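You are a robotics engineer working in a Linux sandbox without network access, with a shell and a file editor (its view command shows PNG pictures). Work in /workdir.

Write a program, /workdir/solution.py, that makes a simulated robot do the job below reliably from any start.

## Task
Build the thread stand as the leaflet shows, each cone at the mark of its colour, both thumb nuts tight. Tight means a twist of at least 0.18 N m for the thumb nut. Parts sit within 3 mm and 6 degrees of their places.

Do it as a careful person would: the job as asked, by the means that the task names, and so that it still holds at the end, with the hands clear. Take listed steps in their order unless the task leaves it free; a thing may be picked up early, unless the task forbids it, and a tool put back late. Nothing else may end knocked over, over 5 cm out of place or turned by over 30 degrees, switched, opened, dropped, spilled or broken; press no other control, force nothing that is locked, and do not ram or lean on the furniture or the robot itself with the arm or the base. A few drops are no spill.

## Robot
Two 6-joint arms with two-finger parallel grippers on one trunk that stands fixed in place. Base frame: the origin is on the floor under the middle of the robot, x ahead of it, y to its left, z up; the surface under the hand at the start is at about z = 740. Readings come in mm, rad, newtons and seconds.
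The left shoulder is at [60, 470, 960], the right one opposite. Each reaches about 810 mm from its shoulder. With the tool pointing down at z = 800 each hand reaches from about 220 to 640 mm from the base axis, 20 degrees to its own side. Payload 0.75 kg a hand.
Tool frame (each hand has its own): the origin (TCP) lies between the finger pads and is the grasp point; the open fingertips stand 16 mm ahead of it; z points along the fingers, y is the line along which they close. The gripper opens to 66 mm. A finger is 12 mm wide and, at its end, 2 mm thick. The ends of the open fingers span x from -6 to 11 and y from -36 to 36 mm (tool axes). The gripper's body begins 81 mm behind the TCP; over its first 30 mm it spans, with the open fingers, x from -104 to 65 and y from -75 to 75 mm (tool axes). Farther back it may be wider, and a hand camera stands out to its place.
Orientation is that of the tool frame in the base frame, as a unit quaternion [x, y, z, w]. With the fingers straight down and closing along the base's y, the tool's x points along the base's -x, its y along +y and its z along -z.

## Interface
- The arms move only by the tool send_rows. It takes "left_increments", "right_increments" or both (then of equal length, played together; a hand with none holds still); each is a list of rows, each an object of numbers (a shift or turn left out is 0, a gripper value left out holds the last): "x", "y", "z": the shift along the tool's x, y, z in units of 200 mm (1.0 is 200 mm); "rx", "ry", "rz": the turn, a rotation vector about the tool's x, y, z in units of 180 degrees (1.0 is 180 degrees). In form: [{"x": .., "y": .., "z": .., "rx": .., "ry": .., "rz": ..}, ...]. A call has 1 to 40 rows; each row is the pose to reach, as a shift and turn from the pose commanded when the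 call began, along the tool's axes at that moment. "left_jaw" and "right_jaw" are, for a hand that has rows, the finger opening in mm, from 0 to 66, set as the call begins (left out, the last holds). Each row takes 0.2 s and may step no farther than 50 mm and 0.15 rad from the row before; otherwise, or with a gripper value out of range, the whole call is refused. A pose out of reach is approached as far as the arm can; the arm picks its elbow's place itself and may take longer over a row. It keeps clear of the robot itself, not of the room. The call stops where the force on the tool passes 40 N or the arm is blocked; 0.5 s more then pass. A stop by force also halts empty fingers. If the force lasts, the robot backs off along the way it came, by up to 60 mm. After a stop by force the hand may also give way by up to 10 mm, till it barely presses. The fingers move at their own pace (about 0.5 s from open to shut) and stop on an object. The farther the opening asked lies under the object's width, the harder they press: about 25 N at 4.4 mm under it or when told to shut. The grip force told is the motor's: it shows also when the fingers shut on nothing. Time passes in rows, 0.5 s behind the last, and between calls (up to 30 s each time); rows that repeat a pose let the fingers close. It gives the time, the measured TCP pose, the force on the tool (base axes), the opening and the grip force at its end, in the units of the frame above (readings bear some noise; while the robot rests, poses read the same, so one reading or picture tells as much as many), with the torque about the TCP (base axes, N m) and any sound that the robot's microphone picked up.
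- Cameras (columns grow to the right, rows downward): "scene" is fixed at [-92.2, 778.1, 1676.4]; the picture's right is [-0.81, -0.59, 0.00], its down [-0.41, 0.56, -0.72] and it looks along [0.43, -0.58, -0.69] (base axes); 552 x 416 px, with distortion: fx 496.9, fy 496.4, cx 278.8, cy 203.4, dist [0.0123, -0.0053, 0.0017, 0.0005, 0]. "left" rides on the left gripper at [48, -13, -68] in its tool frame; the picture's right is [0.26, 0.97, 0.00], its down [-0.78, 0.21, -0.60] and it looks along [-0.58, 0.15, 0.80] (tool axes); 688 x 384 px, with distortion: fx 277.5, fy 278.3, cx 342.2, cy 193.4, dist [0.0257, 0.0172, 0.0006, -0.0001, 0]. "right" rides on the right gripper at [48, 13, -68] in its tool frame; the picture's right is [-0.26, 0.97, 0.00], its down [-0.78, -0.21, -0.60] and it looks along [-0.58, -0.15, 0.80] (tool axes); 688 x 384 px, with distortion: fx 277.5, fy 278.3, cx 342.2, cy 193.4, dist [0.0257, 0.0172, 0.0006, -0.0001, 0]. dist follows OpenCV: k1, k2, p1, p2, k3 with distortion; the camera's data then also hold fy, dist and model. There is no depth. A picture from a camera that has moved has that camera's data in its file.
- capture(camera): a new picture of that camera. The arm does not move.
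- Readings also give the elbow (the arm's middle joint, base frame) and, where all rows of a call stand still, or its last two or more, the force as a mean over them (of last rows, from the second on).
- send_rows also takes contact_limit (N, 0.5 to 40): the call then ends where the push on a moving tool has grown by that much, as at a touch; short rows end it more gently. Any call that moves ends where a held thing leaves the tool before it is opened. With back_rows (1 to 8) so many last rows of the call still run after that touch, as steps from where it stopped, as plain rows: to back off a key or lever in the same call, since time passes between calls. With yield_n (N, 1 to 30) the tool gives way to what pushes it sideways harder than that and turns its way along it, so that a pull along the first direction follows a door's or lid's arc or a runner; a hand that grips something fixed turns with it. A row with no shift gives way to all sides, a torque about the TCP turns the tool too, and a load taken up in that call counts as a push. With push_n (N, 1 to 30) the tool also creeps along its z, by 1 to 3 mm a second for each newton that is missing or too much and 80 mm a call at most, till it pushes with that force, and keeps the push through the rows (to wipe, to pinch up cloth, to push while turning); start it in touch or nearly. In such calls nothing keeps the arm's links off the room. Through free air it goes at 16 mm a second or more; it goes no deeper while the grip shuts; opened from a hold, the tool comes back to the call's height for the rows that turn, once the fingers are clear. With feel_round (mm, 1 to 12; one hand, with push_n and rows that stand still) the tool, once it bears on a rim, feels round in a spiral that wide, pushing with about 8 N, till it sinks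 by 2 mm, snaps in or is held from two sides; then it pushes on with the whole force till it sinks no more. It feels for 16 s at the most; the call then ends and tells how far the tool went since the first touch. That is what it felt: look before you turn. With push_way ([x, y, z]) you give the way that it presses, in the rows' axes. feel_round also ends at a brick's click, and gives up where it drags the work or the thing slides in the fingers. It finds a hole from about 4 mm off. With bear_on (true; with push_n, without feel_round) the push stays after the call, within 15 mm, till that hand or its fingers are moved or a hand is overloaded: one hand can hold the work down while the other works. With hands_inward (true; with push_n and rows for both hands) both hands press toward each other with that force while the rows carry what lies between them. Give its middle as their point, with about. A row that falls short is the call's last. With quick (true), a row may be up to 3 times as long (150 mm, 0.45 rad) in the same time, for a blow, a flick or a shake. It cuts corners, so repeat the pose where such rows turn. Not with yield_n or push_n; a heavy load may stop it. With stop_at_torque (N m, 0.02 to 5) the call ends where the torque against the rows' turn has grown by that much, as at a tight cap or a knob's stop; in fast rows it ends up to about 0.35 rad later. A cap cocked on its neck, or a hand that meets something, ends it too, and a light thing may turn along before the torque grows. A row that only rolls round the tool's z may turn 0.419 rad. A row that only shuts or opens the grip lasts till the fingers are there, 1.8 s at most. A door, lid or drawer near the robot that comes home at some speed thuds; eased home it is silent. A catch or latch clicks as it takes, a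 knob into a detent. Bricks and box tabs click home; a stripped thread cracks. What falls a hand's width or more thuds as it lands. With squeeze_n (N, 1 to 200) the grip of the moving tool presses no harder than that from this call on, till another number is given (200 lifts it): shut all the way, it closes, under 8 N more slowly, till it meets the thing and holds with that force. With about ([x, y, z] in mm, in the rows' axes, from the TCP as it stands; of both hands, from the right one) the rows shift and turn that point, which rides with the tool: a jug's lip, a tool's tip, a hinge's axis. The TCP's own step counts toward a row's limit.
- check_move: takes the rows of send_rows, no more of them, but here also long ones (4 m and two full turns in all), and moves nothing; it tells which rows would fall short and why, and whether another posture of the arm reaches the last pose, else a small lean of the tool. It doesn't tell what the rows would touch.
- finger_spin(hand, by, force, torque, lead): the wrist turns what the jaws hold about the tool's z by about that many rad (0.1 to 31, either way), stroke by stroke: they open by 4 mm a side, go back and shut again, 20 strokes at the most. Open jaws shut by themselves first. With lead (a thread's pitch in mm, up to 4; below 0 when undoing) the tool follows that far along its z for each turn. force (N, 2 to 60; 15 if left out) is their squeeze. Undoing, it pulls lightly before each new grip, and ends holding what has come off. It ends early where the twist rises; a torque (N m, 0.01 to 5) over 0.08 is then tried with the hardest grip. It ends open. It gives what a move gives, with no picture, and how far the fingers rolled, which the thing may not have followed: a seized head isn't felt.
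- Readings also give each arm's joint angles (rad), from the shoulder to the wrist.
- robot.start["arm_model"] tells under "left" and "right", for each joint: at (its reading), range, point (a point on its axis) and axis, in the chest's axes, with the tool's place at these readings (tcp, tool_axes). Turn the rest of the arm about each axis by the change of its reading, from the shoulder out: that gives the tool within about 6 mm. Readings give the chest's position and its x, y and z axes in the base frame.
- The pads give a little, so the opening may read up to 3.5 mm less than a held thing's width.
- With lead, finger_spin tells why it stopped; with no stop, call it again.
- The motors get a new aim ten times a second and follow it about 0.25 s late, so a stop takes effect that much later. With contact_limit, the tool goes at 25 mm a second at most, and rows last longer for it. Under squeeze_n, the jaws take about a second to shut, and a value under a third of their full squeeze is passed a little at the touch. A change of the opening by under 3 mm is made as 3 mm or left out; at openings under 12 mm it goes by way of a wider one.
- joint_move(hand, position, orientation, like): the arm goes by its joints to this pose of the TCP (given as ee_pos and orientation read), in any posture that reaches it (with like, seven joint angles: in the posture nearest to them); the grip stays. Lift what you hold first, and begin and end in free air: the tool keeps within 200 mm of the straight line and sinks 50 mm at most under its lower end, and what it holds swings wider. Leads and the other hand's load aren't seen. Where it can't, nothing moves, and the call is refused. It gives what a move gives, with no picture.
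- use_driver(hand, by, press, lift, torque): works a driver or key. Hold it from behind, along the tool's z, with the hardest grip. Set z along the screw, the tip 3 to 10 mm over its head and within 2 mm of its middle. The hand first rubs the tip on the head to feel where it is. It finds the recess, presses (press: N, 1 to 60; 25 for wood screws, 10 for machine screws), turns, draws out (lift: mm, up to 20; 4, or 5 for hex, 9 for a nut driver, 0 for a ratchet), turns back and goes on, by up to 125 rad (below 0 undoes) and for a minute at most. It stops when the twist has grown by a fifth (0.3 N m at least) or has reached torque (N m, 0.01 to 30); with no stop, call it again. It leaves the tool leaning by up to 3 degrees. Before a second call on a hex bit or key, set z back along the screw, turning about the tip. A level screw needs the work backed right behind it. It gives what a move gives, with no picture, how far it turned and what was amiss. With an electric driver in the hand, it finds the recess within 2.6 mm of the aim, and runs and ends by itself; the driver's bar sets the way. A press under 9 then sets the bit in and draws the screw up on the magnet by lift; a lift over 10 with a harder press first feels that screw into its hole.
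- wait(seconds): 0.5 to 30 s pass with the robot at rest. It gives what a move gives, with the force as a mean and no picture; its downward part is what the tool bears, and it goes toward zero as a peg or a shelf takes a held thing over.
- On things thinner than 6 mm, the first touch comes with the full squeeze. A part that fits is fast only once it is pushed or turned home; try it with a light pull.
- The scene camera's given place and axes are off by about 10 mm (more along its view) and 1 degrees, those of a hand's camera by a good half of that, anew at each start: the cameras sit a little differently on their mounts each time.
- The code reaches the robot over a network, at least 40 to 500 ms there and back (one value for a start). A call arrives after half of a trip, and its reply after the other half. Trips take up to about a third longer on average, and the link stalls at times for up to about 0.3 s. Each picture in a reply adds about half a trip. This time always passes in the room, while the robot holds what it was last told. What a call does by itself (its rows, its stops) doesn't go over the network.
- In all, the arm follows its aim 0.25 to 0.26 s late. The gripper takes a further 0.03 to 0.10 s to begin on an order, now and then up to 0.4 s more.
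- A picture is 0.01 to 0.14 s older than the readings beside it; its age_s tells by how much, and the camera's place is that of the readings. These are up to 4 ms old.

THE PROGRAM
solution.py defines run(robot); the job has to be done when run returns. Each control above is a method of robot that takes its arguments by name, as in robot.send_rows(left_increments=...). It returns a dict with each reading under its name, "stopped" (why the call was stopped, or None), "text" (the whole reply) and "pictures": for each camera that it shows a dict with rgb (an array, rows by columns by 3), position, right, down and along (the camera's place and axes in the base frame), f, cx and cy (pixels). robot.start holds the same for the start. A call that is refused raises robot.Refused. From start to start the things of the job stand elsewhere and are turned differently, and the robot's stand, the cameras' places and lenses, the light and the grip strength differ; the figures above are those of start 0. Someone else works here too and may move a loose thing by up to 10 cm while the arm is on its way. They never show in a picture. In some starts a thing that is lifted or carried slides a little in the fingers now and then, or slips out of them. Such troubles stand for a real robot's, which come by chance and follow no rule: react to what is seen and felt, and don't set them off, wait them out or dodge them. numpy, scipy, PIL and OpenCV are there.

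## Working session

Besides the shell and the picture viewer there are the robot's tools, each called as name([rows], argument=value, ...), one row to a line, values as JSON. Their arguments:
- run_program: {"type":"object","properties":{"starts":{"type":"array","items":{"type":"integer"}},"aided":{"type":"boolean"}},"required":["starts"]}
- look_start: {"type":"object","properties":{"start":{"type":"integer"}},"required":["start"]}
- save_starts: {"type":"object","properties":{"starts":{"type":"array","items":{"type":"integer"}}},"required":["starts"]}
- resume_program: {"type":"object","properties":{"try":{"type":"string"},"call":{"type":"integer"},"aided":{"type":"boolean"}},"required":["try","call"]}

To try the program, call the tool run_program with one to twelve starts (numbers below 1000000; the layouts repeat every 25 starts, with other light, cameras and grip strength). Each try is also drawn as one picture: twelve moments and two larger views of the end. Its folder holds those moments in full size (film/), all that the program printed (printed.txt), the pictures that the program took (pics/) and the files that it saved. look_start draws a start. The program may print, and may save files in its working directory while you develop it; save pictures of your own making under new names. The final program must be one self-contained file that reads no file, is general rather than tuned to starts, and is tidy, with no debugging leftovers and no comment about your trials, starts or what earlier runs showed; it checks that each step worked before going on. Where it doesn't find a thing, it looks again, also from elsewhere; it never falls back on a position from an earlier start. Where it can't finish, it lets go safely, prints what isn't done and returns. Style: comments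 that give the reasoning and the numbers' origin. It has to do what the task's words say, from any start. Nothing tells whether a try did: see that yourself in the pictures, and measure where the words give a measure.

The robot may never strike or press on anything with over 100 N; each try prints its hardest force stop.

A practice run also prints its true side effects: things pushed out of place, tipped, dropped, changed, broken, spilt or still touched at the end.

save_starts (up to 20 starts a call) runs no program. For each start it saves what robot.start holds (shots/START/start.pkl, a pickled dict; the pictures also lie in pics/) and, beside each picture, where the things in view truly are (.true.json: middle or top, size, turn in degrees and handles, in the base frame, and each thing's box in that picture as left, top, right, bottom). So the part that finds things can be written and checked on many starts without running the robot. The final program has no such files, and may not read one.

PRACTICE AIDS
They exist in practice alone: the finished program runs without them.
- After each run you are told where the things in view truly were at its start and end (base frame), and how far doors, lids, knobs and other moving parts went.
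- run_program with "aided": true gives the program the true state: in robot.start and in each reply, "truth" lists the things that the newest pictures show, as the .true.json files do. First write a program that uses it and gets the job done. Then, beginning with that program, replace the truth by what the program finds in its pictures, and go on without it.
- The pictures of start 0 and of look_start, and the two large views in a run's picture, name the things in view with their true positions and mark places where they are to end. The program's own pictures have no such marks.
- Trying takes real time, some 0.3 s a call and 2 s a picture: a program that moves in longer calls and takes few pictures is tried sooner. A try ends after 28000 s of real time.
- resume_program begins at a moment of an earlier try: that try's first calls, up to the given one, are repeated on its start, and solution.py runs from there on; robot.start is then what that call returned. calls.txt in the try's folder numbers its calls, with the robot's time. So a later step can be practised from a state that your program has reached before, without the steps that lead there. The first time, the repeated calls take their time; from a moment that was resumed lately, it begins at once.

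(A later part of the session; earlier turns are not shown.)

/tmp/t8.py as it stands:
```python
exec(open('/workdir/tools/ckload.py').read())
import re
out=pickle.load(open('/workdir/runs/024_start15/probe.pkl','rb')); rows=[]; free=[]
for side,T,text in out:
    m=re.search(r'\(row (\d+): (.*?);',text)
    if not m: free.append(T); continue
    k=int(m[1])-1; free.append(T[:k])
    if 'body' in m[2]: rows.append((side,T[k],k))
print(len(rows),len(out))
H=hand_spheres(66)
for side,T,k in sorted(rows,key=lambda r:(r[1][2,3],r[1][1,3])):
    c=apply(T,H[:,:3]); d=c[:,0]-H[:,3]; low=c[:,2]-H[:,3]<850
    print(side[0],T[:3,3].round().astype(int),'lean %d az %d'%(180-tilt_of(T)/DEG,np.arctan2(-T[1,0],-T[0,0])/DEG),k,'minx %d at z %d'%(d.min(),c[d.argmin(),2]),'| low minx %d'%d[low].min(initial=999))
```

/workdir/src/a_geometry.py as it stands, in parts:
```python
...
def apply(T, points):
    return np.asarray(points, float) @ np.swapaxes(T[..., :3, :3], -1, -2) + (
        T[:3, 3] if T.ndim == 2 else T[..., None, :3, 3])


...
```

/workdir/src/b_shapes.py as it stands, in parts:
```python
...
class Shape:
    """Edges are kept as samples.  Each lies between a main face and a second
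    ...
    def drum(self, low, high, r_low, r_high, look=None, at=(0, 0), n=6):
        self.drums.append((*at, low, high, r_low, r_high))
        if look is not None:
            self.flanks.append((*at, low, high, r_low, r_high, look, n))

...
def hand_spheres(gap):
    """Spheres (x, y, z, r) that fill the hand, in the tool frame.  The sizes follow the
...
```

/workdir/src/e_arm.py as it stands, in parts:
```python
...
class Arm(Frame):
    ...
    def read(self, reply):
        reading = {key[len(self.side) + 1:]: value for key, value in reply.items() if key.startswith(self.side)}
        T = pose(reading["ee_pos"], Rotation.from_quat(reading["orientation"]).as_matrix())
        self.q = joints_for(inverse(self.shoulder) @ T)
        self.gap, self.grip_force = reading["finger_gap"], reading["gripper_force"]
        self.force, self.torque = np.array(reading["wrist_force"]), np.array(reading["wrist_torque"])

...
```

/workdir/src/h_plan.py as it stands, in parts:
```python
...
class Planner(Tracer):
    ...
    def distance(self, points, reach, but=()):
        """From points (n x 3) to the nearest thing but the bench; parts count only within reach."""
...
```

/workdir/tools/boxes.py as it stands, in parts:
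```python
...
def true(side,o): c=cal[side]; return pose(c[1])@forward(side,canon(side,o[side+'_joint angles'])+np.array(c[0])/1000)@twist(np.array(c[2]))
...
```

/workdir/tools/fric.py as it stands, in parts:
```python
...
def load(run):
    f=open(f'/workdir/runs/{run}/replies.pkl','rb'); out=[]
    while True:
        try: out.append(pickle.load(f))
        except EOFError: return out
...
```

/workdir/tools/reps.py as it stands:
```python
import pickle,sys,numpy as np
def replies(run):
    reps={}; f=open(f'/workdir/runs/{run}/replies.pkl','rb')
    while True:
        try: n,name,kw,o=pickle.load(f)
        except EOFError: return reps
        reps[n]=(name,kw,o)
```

```bash
cd /workdir; cat src/j_job.py
```

```text
# ----------------------------------------------------------------------------
# The job: the leaflet's steps, and what to do when one of them fails.
# ----------------------------------------------------------------------------

SEAT = 16.3         # the height on the foot at which dishes and posts come to rest
STUD = POST_TOP - POST_SHOULDER
NUT_SHORT = 6.6     # a nut slides onto the stud's plain tip; this much is left to screw
MOST_SETBACKS, MOST_ACTIONS = 10, 160       # setbacks in a row; the job takes about 50 actions


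class Span(Place):
    """The bar's place.  The posts have some play, so it is reckoned from where their tops are."""

    def __init__(self, foot, posts):
        super().__init__("the guide bar", BAR, foot, None, STUD)
        self.posts = posts

    def points(self, height):
        return np.array([apply((place.part or place).pose, height * UP) for place in self.posts])

    @staticmethod
    def level(left, right):
        return standing(*(left + right) / 2, np.arctan2(right[0] - left[0], left[1] - right[1]))

    @property
    def pose(self):
        return self.level(*self.points(POST_SHOULDER))

    def gates(self, arm):
        """The studs need not be quite as far apart as the holes.  So the bar dips toward the arm, by
        nearly two taps' depth over its length: that end goes on first and can then draw its post along."""
        near = int(arm.side == "right")
        dip = turn(0, -0.95 * TAP / SOCKETS[near])

        def gate(end):
            hole = np.array([0, SOCKETS[end], 0])

            def entry(offset):
                tips = self.points(POST_TOP)
                tips[end, :2] += offset
                return pose(tips[end], self.level(*tips)[:3, :3] @ dip) @ pose(-hole)

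            return hole, entry

        return [gate(near), gate(1 - near)]


class Job(Handler):
    def __init__(self, robot):
        super().__init__(robot)

        def on_foot(kind, sides, ys, seat, top, catch):
            return [Place(f"the {side} {kind.name}", kind, self.foot, pose((0, y, seat)), top - seat, catch)
                    for side, y in zip(sides, ys)]

        three, two = ("left", "middle", "right"), ("left", "right")
        dishes = on_foot(DISH, three, SPINDLES, SEAT, SPINDLE_TOP, 1.0)
        holders = on_foot(HOLDER, three, SPINDLES, SEAT + HUB_TOP, SPINDLE_TOP, 1.0)
        posts = on_foot(POST, two, SOCKETS, SEAT, SOCKET_TOP, 1.8)
        self.cones = on_foot(CONE, three, SPINDLES, SEAT + 3, SPINDLE_TOP, 4.0)
        self.span = Span(self.foot, posts)
        self.nuts = [Place(f"the {side} {NUT.name}", NUT, self.bar, pose((0, y, BAR_TOP)), STUD - BAR_TOP, 1.0, NUT_SHORT)
                     for side, y in zip(two, SOCKETS)]
        # Within a step of the leaflet the tall parts go on from the right, away from the arm that brings them.
        self.steps = [dishes, holders, *([place] for place in [*posts[::-1], *self.cones[::-1], self.span, *self.nuts])]
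        self.places = sum(self.steps, [])
        self.surveyed = self.nuts_out = False
        self.goals = []         # where the part in the hand is to go, once for each try

    def open_places(self):
        step = next((step for step in self.steps if not all(place.done for place in step)), [])
        return [place for place in step if not place.done]

    def loose(self, kind):
        return [part for part in self.known() if part.kind is kind and part.place not in self.places]

    def before(self, goal):
        """Poses for the loose parts that will be on the stand by the time of this place."""
        earlier = [place for place in self.places[:self.places.index(goal)] if not place.part and place.kind is not goal.kind]
        return {part: place.pose for kind in HOLDS
                for part, place in zip(self.loose(kind), (place for place in earlier if place.kind is kind))}

    def cone_for(self, place):
        """Pairs the loose cones with the free marks so that the colours, as logarithms, differ least."""
        free, cones = [spot for spot in range(3) if not self.cones[spot].part], self.loose(CONE)
        for part, spot, points in ([(self.foot, spot, MARKS[spot] - (1, 0, 0)) for spot in free]
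                                   + [(cone, 0, [(0, 0, 180), (40, 0, 60), (-40, 0, 60)]) for cone in cones]):
            if part.colour(spot) is None:
                self.inspect(apply(part.pose, points), self.random.uniform(150, 200), self.random.uniform(45, 60))
        colours = [self.foot.colour(spot) for spot in free] + [cone.colour() for cone in cones]
        if len(cones) < len(free) or any(colour is None for colour in colours):
            raise Trouble("the colours of cones and marks are not all seen")
        unlike = cdist(*np.split(np.log(np.array(colours) + 15), 2), "sqeuclidean")
        order = min(itertools.permutations(range(len(free))), key=lambda order: np.trace(unlike[:, order]))
        return cones[order[free.index(self.cones.index(place))]]

    def direct(self, parts, places):
        """The best move of one of these parts to one of these places, with that place."""
        poses, rise = np.array([place.pose for place in places]), max((place.rise for place in places), default=0)
        options = [(move, place) for part in parts for move, place in zip(self.moves(part, poses, rise), places) if move]
        return max(options, key=lambda option: option[0].score, default=None)

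    def toward(self, part, place, meanwhile=()):
        return self.relays(part, place.pose[None], place.rise, meanwhile)

    def aside(self, move):
        return move and (move, Place("a free spot", move.part.kind, None, move.goal))

    def behind(self, T):
        return (inverse(self.foot.pose) @ T)[0, 3] > FOOT.high[0]

    def bring_out_nut(self):
        """The nuts lie behind the foot, where the finished stand will bar the way.  Gives a move that takes
        one out of there, to where it can later go straight to a stud: the left one, unless that has its nut."""
        later = self.before(self.nuts[0])
        nuts = [nut for nut in self.loose(NUT) if self.behind(nut.pose)]
        with self.supposing(later):
            served = self.direct([nut for nut in self.loose(NUT) if nut not in nuts], self.nuts[:1])
        for place in self.nuts[::-1] if served else self.nuts:
            move = best_of(move for nut in nuts for move in self.toward(nut, place, later) if not self.behind(move.goal))
            if move:
                return self.aside(move)
        return None

    def clear_way(self, parts, places):
        """A move that takes a cone, or a small part, out of the way of these parts to these places."""
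        options = []
        for other in self.loose(CONE) + self.loose(NUT) + self.loose(HOLDER):
            with self.without(other):
                if other in parts or not self.direct(parts, places):
                    continue
            goal = next(place for place in self.places if place.kind is other.kind and not place.part)
            for move in self.toward(other, goal, self.before(goal)):
                with self.supposing({other: move.goal}):
                    then = self.direct(parts, places)
                if then:
                    move.score = min(move.score, then[0].score) + 0.2 * (move.score + then[0].score)
                    options.append(move)
        return self.aside(best_of(options))

    def shunt(self, parts, places):
        """A move of a part from its spindle to an open one that these parts
        cannot reach, if one of them can then take its place."""
        for old in self.places:
            if old.kind is places[0].kind and old.kind in (DISH, HOLDER) and old.part:
                with self.without(old.part):
                    then = self.direct(parts, [old])
                found = then and self.direct([old.part], places)
                if found:
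                    found[0].score = min(found[0].score, then[0].score) - 3     # it takes one more fit
                    yield found

    def shelves(self, part, arms, sway=0.0):
        """The places where a part can wait upright."""
        if part.kind is BAR:
            return [Place("its rests", BAR, None, raised(self.rests.pose, REST_TOP))]
        if part.kind is POST:
            slots = [Place("the rack", POST, self.rack, pose((x, 0, RACK_FLOOR)), RACK_LIFT - 16, 1.8) for x in RACK_SLOTS]
            return [slot for slot in slots if self.distance(apply(slot.pose, [100 * UP]), 30, [part])[0] > 10]
        return [Place("a free spot", part.kind, None, T) for T in self.spots(part, [arms], 120, 0, sway)]

    def righting(self, part, places):
        """A move that stands a fallen part up.  The hand can turn it by little more than a right angle,
        and not toward every side, so it may first have to be laid down another way round."""
        sway = 9 / max(2 * part.kind.radius, part.kind.high[2])     # let go, it tips home by 9 mm at most
        goals = [place for place in places if place.kind is POST is part.kind] + self.shelves(part, self.arms, sway)
        found = self.direct([part], goals)
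        if found and found[0].score > 3 or not goals:
            return found
        poses = np.array([goal.pose for goal in goals[:16]])
        other = best_of(self.relays(part, poses, LIFT, (), part.kind.lies[1] * DEG, sway))
        if not found and (not other or other.score < 0):
            found = self.clear_way([part], goals[:16])
        return self.aside(other) if other and (not found or other.score > found[0].score + 3) else found

    def next_move(self, places):
        kind = places[0].kind
        for part in self.known():
            found = part.fallen and part.kind in FALLEN_HOLDS and self.righting(part, places)
            if found:
                return found
        parts = [self.cone_for(places[0])] if kind is CONE else self.loose(kind)
        if kind is POST and not self.nuts_out:
            found = self.bring_out_nut()
            if found:
                return found
            self.nuts_out = True
        found = self.direct(parts, places)
        if found and found[0].score > 4:
            return found
        relays = [move for part in parts for place in places if kind not in (POST, BAR) for move in self.toward(part, place)]
        detours = [self.aside(best_of(relays)), *self.shunt(parts, places)]
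        if not found and not any(detours):
            return self.clear_way(parts, places)
        # A tight grip is worth a detour if that is much better.
        return max(filter(None, [found, *detours]), key=lambda option: option[0].score + 4 * (option is found))

    def refuge(self, arm):
        """Where to set down a load that cannot go on its place, so that it can be gripped anew."""
        part = arm.load
        beds = [Place("a free spot", part.kind, None, T) for tilt in part.kind.lies[:2][-1:]
                for T in self.spots(part, [[arm]], 200, tilt * DEG)]
        for places in (self.shelves(part, [arm]), beds):
            poses = np.array([place.pose for place in places]).reshape(-1, 4, 4)
            scores = self.rate(arm, part.kind, poses, inverse(part.local)[None], LIFT)[0][:, 0]
            scores -= np.linalg.norm((poses - part.pose)[:, :3, 3], axis=1) / 60
            if scores.max(initial=-np.inf) > -np.inf:
                return places[scores.argmax()]
        raise Trouble(f"there is no room for the {part.kind.name}")

    def seated(self, place):
        """Whether pictures show the part on its place, well within the 3 mm and 6 degrees allowed."""
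        part, middle, fits = place.part, place.kind.high[2] / 2 * UP, []
        for slant in (60, 45, 70, 35):      # it takes one clear view or two fair ones
            shot = self.inspect(apply(part.pose, part.kind.outline[::5] * (1.3, 1, 1) + 3 * UP),
                                150 + 1.2 * part.kind.high.max(), slant)
            fits += [shot.fits[part]] if shot and part in shot.fits else []
            if len(fits) == 2 or fits and fits[0].support > SURE:
                off = inverse(place.pose) @ part.pose
                return np.linalg.norm(apply(off, middle) - middle) < 2.4 and tilt_of(off) < 4.5 * DEG
        self.lose(part)
        raise Trouble(f"{place.name} is not seen on its place")

    def finish(self, place):
        """Checks a part that has been put on.  One that sits badly is taken up and put on again,
        twice at most: if it then still looks the same, the fault is likelier in the measuring."""
        if place.kind is NUT and not is_tight(place.twists):
            self.tighten(place)
        if self.seated(place) or place.faults == 2:
            place.done, self.setbacks = True, 0
            return
        place.faults += 1
        again = place.kind is not NUT and self.direct([place.part], [place])
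        if again:
            self.fetch(*again)

    def fetch(self, move, place):
        if place is self.span:      # the hand will not see both studs while it holds the bar
            for tip in place.points(POST_TOP):
                self.inspect([tip + 3 * UP], 190, 50, [move.arm])
        self.goals = [place, place]
        self.pick(move)

    def advance(self):
        """Takes the next action, going by the state of things alone."""
        loaded, places = [arm for arm in self.arms if arm.load], self.open_places()
        if not self.surveyed:
            self.survey()
            self.surveyed = True
        if self.lost() and (not loaded or self.foot.lost):
            self.seek()
            for part in self.known():
                self.claim(part)
        if loaded:
            self.put(loaded[0], self.goals.pop() if self.goals and not self.foot.lost else self.refuge(loaded[0]))
        elif self.foot.lost or self.lost() and self.setbacks < 3:     # later it may come to light as others go
            raise Trouble(f"the {self.lost()[0].kind.name} is not found")
        elif any(place.part for place in places):
            self.finish(next(place for place in places if place.part))
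        else:
            found = self.next_move(places)
            if not found:
                raise Trouble(f"no way is found to bring {places[0].name}")
            self.fetch(*found)

    def claim(self, part):
        """Whether a loose part is on an open place, or over its pin, and is then taken to sit there."""
        for place in self.open_places():
            off = (part.pose - place.pose)[:3, 3]
            if (place.kind is part.kind and not (place.part or part.place or part.fallen)
                    and np.linalg.norm(off[:2]) < 4 and -5 < off[2] < place.rise + 25):
                self.seat(part, place)
                return True
        return False

    def trace(self):
        """A lost part may also be on an open place after all, if the last shots show one there."""
        for part, place in itertools.product(self.lost(), self.open_places()):
            T = raised(place.pose, place.short)
            if (part.lost and part.kind is place.kind and not place.part and not self.foot.lost
                    and self.confirm(self.trail, part.kind, T, PLAY[part.kind])[0] > SURE):
                part.stand(T, spread())
                self.seat(part, place)
        return super().trace()

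    def withdraw(self, arm):
        """After a setback: takes stock of the fingers, and leaves the way the hand came in."""
        if arm.dropped():
            part, arm.load = arm.load, None
            if not self.claim(part):
                self.lose(part)
        if not arm.load and arm.gap < arm.opening - 3:
            arm.set_jaw(arm.opening)
        if arm.way_out is not None:
            goal, arm.way_out = pose(arm.way_out, arm.pose[:3, :3]), None
            arm.glide(goal, 5, free=False)
            self.look(arm)

    def attempt(self, action, *arguments):
        """Runs an action, and gets the hands clear if it fails."""
        try:
            action(*arguments)
        except (Trouble, self.left.robot.Refused) as trouble:
            print(f"Setback: {trouble}")
            self.setbacks += 1
            for arm in self.arms:
                with contextlib.suppress(Trouble, arm.robot.Refused):
                    self.withdraw(arm)

    def build(self):
        for _ in range(MOST_ACTIONS):
            if self.open_places() and self.setbacks < MOST_SETBACKS:
                self.attempt(self.advance)
        for arm in self.arms * 3:
            if arm.load:
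                self.attempt(lambda: self.put(arm, self.refuge(arm)))
            self.attempt(self.park, arm)
        left = [place.name for place in self.places if not place.done]
        print("Not done: " + ", ".join(left) if left else "The thread stand is built and both thumb nuts are tight.")
        for place in self.places:
            if place.done and place.faults == 2:
                print(f"It is not certain that {place.name} sits right.")


def run(robot):
    Job(robot).build()
```

```bash
cd /workdir; OMP_NUM_THREADS=1 python /tmp/t8.py | cut -c1-100 | head -150; cat tools/ckload.py; grep -n "Setback\|force\|stopped" runs/023_start17/log.txt | head -30
```

```text
99 160
r [ 260 -337  755] lean 30 az -17 7 minx 130 at z 928 | low minx 160
r [ 290 -107  755] lean 45 az 28 4 minx 131 at z 896 | low minx 148
l [250 -53 755] lean 0 az -108 8 minx 178 at z 827 | low minx 178
r [240 -49 755] lean 20 az 102 9 minx 174 at z 827 | low minx 174
l [240 -25 755] lean 10 az -117 9 minx 176 at z 828 | low minx 176
l [250 -21 755] lean 10 az -97 8 minx 180 at z 828 | low minx 180
l [250  -5 755] lean 10 az -89 8 minx 179 at z 824 | low minx 179
l [250  14 755] lean 10 az -77 8 minx 176 at z 824 | low minx 176
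l [250  18 755] lean 10 az -91 8 minx 180 at z 828 | low minx 180
l [220  20 755] lean 45 az -113 11 minx 170 at z 815 | low minx 170
l [290  45 755] lean 45 az -29 4 minx 132 at z 896 | low minx 149
l [250  47 755] lean 10 az -58 8 minx 176 at z 824 | low minx 176
r [250  50 755] lean 0 az 114 8 minx 179 at z 827 | low minx 179
l [250  92 755] lean 10 az -17 8 minx 168 at z 820 | low minx 168
l [310 106 755] lean 45 az 2 2 minx 134 at z 896 | low minx 153
l [250 122 755] lean 10 az 0 8 minx 169 at z 820 | low minx 169
l [250 178 755] lean 0 az -113 8 minx 179 at z 827 | low minx 179
l [240 189 755] lean 10 az 10 9 minx 158 at z 820 | low minx 158
l [250 537 755] lean 10 az -47 8 minx 179 at z 824 | low minx 179
l [250 617 755] lean 10 az 2 8 minx 168 at z 820 | low minx 168
r [ 230 -273  790] lean 0 az 48 10 minx 167 at z 862 | low minx 167
r [200 -26 790] lean 0 az 7 13 minx 130 at z 866 | low minx 168
l [230 -24 790] lean 30 az -84 10 minx 155 at z 847 | low minx 155
l [240  -8 790] lean 10 az -58 9 minx 166 at z 859 | low minx 166
r [240   1 790] lean 20 az 71 9 minx 162 at z 854 | low minx 162
l [240  16 790] lean 20 az -74 9 minx 162 at z 854 | low minx 162
r [240  30 790] lean 10 az 62 9 minx 165 at z 859 | low minx 165
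l [230 107 790] lean 30 az -95 10 minx 162 at z 858 | low minx 162
l [240 163 790] lean 20 az -75 9 minx 163 at z 854 | low minx 163
l [240 259 790] lean 20 az -36 9 minx 150 at z 977 | low minx 155
l [240 264 790] lean 30 az -73 9 minx 159 at z 847 | low minx 159
l [220 272 790] lean 0 az -27 11 minx 151 at z 866 | low minx 170
l [230 287 790] lean 20 az 20 10 minx 131 at z 977 | low minx 139
l [220 299 790] lean 45 az -109 11 minx 166 at z 850 | low minx 166
l [240 397 790] lean 20 az -78 9 minx 164 at z 854 | low minx 164
l [240 410 790] lean 10 az -14 9 minx 158 at z 855 | low minx 158
l [240 445 790] lean 10 az -26 9 minx 160 at z 855 | low minx 160
l [260 459 790] lean 30 az 54 7 minx 167 at z 963 | low minx 174
l [230 499 790] lean 0 az 52 10 minx 165 at z 862 | low minx 165
l [260 524 790] lean 30 az 57 7 minx 172 at z 963 | low minx 174
l [230 557 790] lean 20 az -3 10 minx 127 at z 977 | low minx 138
l [240 596 790] lean 20 az 78 9 minx 164 at z 854 | low minx 164
r [ 190 -358  850] lean 10 az -9 14 minx 108 at z 915 | low minx 181
r [ 210 -249  850] lean 20 az 98 12 minx 142 at z 922 | low minx 173
r [210 -95 850] lean 30 az 103 12 minx 147 at z 918 | low minx 164
l [180 -82 850] lean 30 az -12 15 minx 48 at z 1023 | low minx 155
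l [180 -55 850] lean 30 az -20 15 minx 52 at z 1023 | low minx 149
r [190 -28 850] lean 45 az 38 14 minx 44 at z 991 | low minx 148
l [210  26 850] lean 20 az -82 12 minx 136 at z 914 | low minx 173
l [190  38 850] lean 0 az -16 14 minx 120 at z 926 | low minx 176
l [210  53 850] lean 30 az -94 12 minx 142 at z 918 | low minx 161
l [200  56 850] lean 20 az -69 13 minx 121 at z 914 | low minx 164
l [200 100 850] lean 20 az -53 13 minx 120 at z 914 | low minx 168
l [180 102 850] lean 20 az 4 15 minx 77 at z 1037 | low minx 174
l [210 137 850] lean 30 az -86 12 minx 137 at z 907 | low minx 160
l [200 163 850] lean 0 az -37 13 minx 134 at z 926 | low minx 175
l [200 222 850] lean 10 az -54 13 minx 127 at z 919 | low minx 168
l [190 322 850] lean 45 az -5 14 minx 15 at z 991 | low minx 168
l [200 347 850] lean 10 az -45 13 minx 129 at z 915 | low minx 171
l [220 391 850] lean 20 az -33 11 minx 128 at z 1037 | low minx 197
l [240 423 850] lean 45 az -75 9 minx 156 at z 893 | low minx 189
l [210 444 850] lean 0 az -53 12 minx 144 at z 922 | low minx 178
l [230 486 850] lean 20 az -26 10 minx 134 at z 1037 | low minx 211
l [250 508 850] lean 45 az -54 8 minx 134 at z 991 | low minx 202
l [230 530 850] lean 20 az -40 10 minx 144 at z 1037 | low minx 204
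l [190 552 850] lean 0 az -4 14 minx 121 at z 926 | low minx 183
l [220 582 850] lean 30 az 40 11 minx 110 at z 1023 | low minx 178
l [180 595 850] lean 20 az 3 15 minx 77 at z 1037 | low minx 175
l [ 80 619 850] lean 10 az 84 25 minx 8 at z 919 | low minx 42
r [ 190 -437  900] lean 10 az -47 14 minx 119 at z 969 | low minx 999
r [ 180 -411  900] lean 30 az 58 15 minx 93 at z 1073 | low minx 999
l [140 355 900] lean 30 az -94 19 minx 71 at z 968 | low minx 999
l [170 383 900] lean 30 az -69 16 minx 87 at z 957 | low minx 999
l [220 398 900] lean 45 az -39 11 minx 76 at z 1041 | low minx 999
l [210 422 900] lean 30 az -22 12 minx 83 at z 1073 | low minx 999
l [190 500 900] lean 0 az 53 14 minx 124 at z 972 | low minx 999
l [190 506 900] lean 10 az 75 14 minx 116 at z 969 | low minx 999
l [200 561 900] lean 45 az -13 13 minx 28 at z 1041 | low minx 999
l [180 580 900] lean 45 az 94 15 minx 113 at z 960 | low minx 999
r [ 170 -569  950] lean 45 az -76 16 minx 87 at z 993 | low minx 999
r [ 140 -540  950] lean 45 az 36 19 minx -7 at z 1091 | low minx 999
r [ 200 -414  950] lean 45 az 51 13 minx 78 at z 1091 | low minx 999
l [100 398 950] lean 0 az -34 23 minx 33 at z 1026 | low minx 999
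l [160 447 950] lean 20 az 50 17 minx 80 at z 1014 | low minx 999
r [ 170 -573 1000] lean 45 az 2 16 minx -5 at z 1141 | low minx 999
r [ 140 -539 1000] lean 30 az -31 19 minx 20 at z 1173 | low minx 999
r [ 130 -386 1000] lean 30 az 32 20 minx 12 at z 1173 | low minx 999
l [  70  305 1000] lean 45 az -81 26 minx -8 at z 1043 | low minx 999
l [ 110  350 1000] lean 30 az -27 22 minx -12 at z 1173 | low minx 999
l [  90  437 1000] lean 0 az 32 24 minx 23 at z 1076 | low minx 999
l [ 130  454 1000] lean 20 az -52 20 minx 50 at z 1064 | low minx 999
l [ 100  467 1000] lean 0 az 40 23 minx 35 at z 1076 | low minx 999
l [  90  495 1000] lean 0 az -48 24 minx 27 at z 1072 | low minx 999
l [  70  499 1000] lean 0 az 25 26 minx 1 at z 1076 | low minx 999
l [ 190  520 1000] lean 45 az 10 14 minx 16 at z 1141 | low minx 999
l [ 100  544 1000] lean 20 az 32 23 minx 8 at z 1187 | low minx 999
l [ 130  593 1000] lean 30 az 9 20 minx -2 at z 1173 | low minx 999
l [  80  600 1080] lean 30 az 73 25 minx 0 at z 1137 | low minx 999
l [ 100  611 1080] lean 20 az 7 23 minx -1 at z 1267 | low minx 999
import glob,pickle,sys,time,json,os
for f in sorted(glob.glob('/workdir/src/[a-z]_*.py')): exec(open(f).read())
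exec(open('/workdir/tools/devlib.py').read())
def restore(path,robot=None):
    kinds={k.name:k for k in globals().values() if isinstance(k,Kind)}
    class U(pickle.Unpickler):
        def persistent_load(_,i): return kinds[i[1]] if i[0]=='kind' else robot if i[0]=='robot' else globals()[i[1]]
    w=U(open(path,'rb')).load(); w.left.other,w.right.other=w.right,w.left; return w
exec(open('/workdir/tools/reps.py').read())
_RC={}
def load_shot(run,n,w=None):
    """the world just before look n, and that shot"""
    if run not in _RC:
        reps=replies(run); pics=[p for p in sorted(glob.glob(f'/workdir/runs/{run}/pics/*.png'),key=lambda p:int(os.path.basename(p).split('_')[0])) if not os.path.basename(p).startswith('000')]
        _RC[run]=reps,dict(zip([k for k in sorted(reps) if reps[k][0]=='capture'],pics))
    reps,pics=_RC[run]; w0=restore(f'/workdir/runs/{run}/lk/{n:04d}.pkl'); side=reps[n][1]['camera']; arm=getattr(w0,side)
    pic=dict(reps[n][2]['pictures'][side]); pic['rgb']=cv2.imread(pics[n])[:,:,::-1]
    sh=Shot(arm,arm.q,View(pic)); sh.mask_fingers(); sh.n=n; sh.truth=reps[n][2].get('truth')
    if w: sh.arm=getattr(w,side)
    return w or w0,sh
227:   #198 send_rows: stopped in row 8 (left hand): the held thing left the tool; the commanded pose is now the measured one ['heard: thud', 'stopped in row 8 (left hand): the held thing left the tool; the commanded pose is now the measured one']
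228:#198 t384 SETBACK the left arm fell short: stopped in row 8 (left hand): the held thing left the tool; the commanded pose is now the measured one
376:   #310 send_rows: stopped in row 10 (left hand): the force on the tool passed its limit at 40 N (the readings are from after the stop); the commanded pose is now the measured one ['stops so far: 1, the hardest at 40 N', 'stopped in row 10 (left hand): the force on the tool passed its limit at 40 N (the readings are from after the stop); the commanded pose is now the measured one']
377:#310 t666 SETBACK the left arm fell short: stopped in row 10 (left hand): the force on the tool passed its limit at 40 N (the readings are from after the stop); the commanded pose is now the measured one
410:   #327 send_rows: stopped in row 5 (left hand): the force on the tool passed its limit at 40 N (the readings are from after the stop); the commanded pose is now the measured one ['stops so far: 2, the hardest at 40 N', 'stopped in row 5 (left hand): the force on the tool passed its limit at 40 N (the readings are from after the stop); the commanded pose is now the measured one']
411:#327 t758 SETBACK the left arm fell short: stopped in row 5 (left hand): the force on the tool passed its limit at 40 N (the readings are from after the stop); the commanded pose is now the measured one
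```

```bash
cd /workdir; cat > /tmp/t9.py <<'E'
exec(open('/workdir/tools/ckload.py').read())
import re
out=pickle.load(open('/workdir/runs/024_start15/probe.pkl','rb')); rows=[]; free=[]
for side,T,text in out:
    m=re.search(r'\(row (\d+): (.*?);',text)
    if not m: free.append(T); continue
    k=int(m[1])-1; free.append(T[:k])
    if 'body' in m[2]: rows.append(T[k])
R=np.array(rows); F=np.concatenate(free)
H=hand_spheres(66)
def d(T,s):
    c=apply(T,H[:,:3]); return (s.distance(c.reshape(-1,3)).reshape(c.shape[:2])-H[:,3]).min(1)
for X,Z,r,top in ((150,840,60,1010),(150,840,70,1020),(150,840,80,1020),(150,840,80,1050),(150,840,85,1080)):
    s=Shape(); s.box(500,2000,0,Z,(X-500,0))
    b=Shape()
    for y in (470,-470): b.drum(Z,top,r,r,at=(60,y))
    dr=np.minimum(d(R,s),d(R,b)); df=np.minimum(d(F,s),d(F,b))
    print(X,Z,r,top,'refused',np.percentile(dr,[0,10,50,90,95,100]).round(),'free below 30/35/40:',[(df<m).sum() for m in (20,30,35,40)],len(df))
    for k in np.argsort(-dr)[:5]: print('    ',R[k][:3,3].round(),dr[k].round())
E
OMP_NUM_THREADS=1 python /tmp/t9.py; python - <<'E'
import json,glob
for f in sorted(glob.glob('/workdir/shots/*/pics/*scene*.true.json'))[:25]:
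    t=json.load(open(f)); 
    t=t if isinstance(t,list) else t.get('things',t)
    print(f.split('/')[3],[ (x.get('name'),x.get('middle') or x.get('top')) for x in t if 'leaflet' in str(x.get('name')) or 'foot' in str(x.get('name'))])
E
```

```text
150 840 60 1010 refused [-26. -10.  17.  29.  30.  92.] free below 30/35/40: [np.int64(180), np.int64(276), np.int64(344), np.int64(417)] 2742
     [  80.  600. 1080.] 92.0
     [ 100.  611. 1080.] 79.0
     [230. 530. 850.] 41.0
     [240. 423. 850.] 35.0
     [250. -21. 755.] 30.0
150 840 70 1020 refused [-36. -19.  16.  29.  30.  78.] free below 30/35/40: [np.int64(245), np.int64(358), np.int64(416), np.int64(501)] 2742
     [  80.  600. 1080.] 78.0
     [ 100.  611. 1080.] 65.0
     [230. 530. 850.] 31.0
     [250. -21. 755.] 30.0
     [250.  18. 755.] 30.0
150 840 80 1020 refused [-43. -27.  15.  27.  30.  72.] free below 30/35/40: [np.int64(306), np.int64(425), np.int64(489), np.int64(561)] 2742
     [  80.  600. 1080.] 72.0
     [ 100.  611. 1080.] 58.0
     [250. -21. 755.] 30.0
     [250.  18. 755.] 30.0
     [250.  -5. 755.] 30.0
150 840 80 1050 refused [-66. -33.  15.  27.  30.  49.] free below 30/35/40: [np.int64(378), np.int64(503), np.int64(578), np.int64(658)] 2742
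     [  80.  600. 1080.] 49.0
     [ 100.  611. 1080.] 39.0
     [250. -21. 755.] 30.0
     [250.  18. 755.] 30.0
     [250.  -5. 755.] 30.0
150 840 85 1080 refused [-82. -53.  13.  26.  29.  30.] free below 30/35/40: [np.int64(459), np.int64(609), np.int64(683), np.int64(765)] 2742
     [250. -21. 755.] 30.0
     [250.  18. 755.] 30.0
     [250.  -5. 755.] 30.0
     [250.  50. 755.] 30.0
     [250. 537. 755.] 29.0
0 [('thread stand foot', None)]
1 [('thread stand foot', None)]
10 [('thread stand foot', None)]
11 [('thread stand foot', None)]
12 [('thread stand foot', None)]
13 [('thread stand foot', None)]
14 [('thread stand foot', None)]
15 [('thread stand foot', None)]
16 [('thread stand foot', None)]
17 [('thread stand foot', None)]
18 [('thread stand foot', None)]
19 [('thread stand foot', None)]
2 [('thread stand foot', None)]
3 [('thread stand foot', None)]
4 [('thread stand foot', None)]
5 [('thread stand foot', None)]
6 [('thread stand foot', None)]
7 [('thread stand foot', None)]
8 [('thread stand foot', None)]
9 [('thread stand foot', None)]
```

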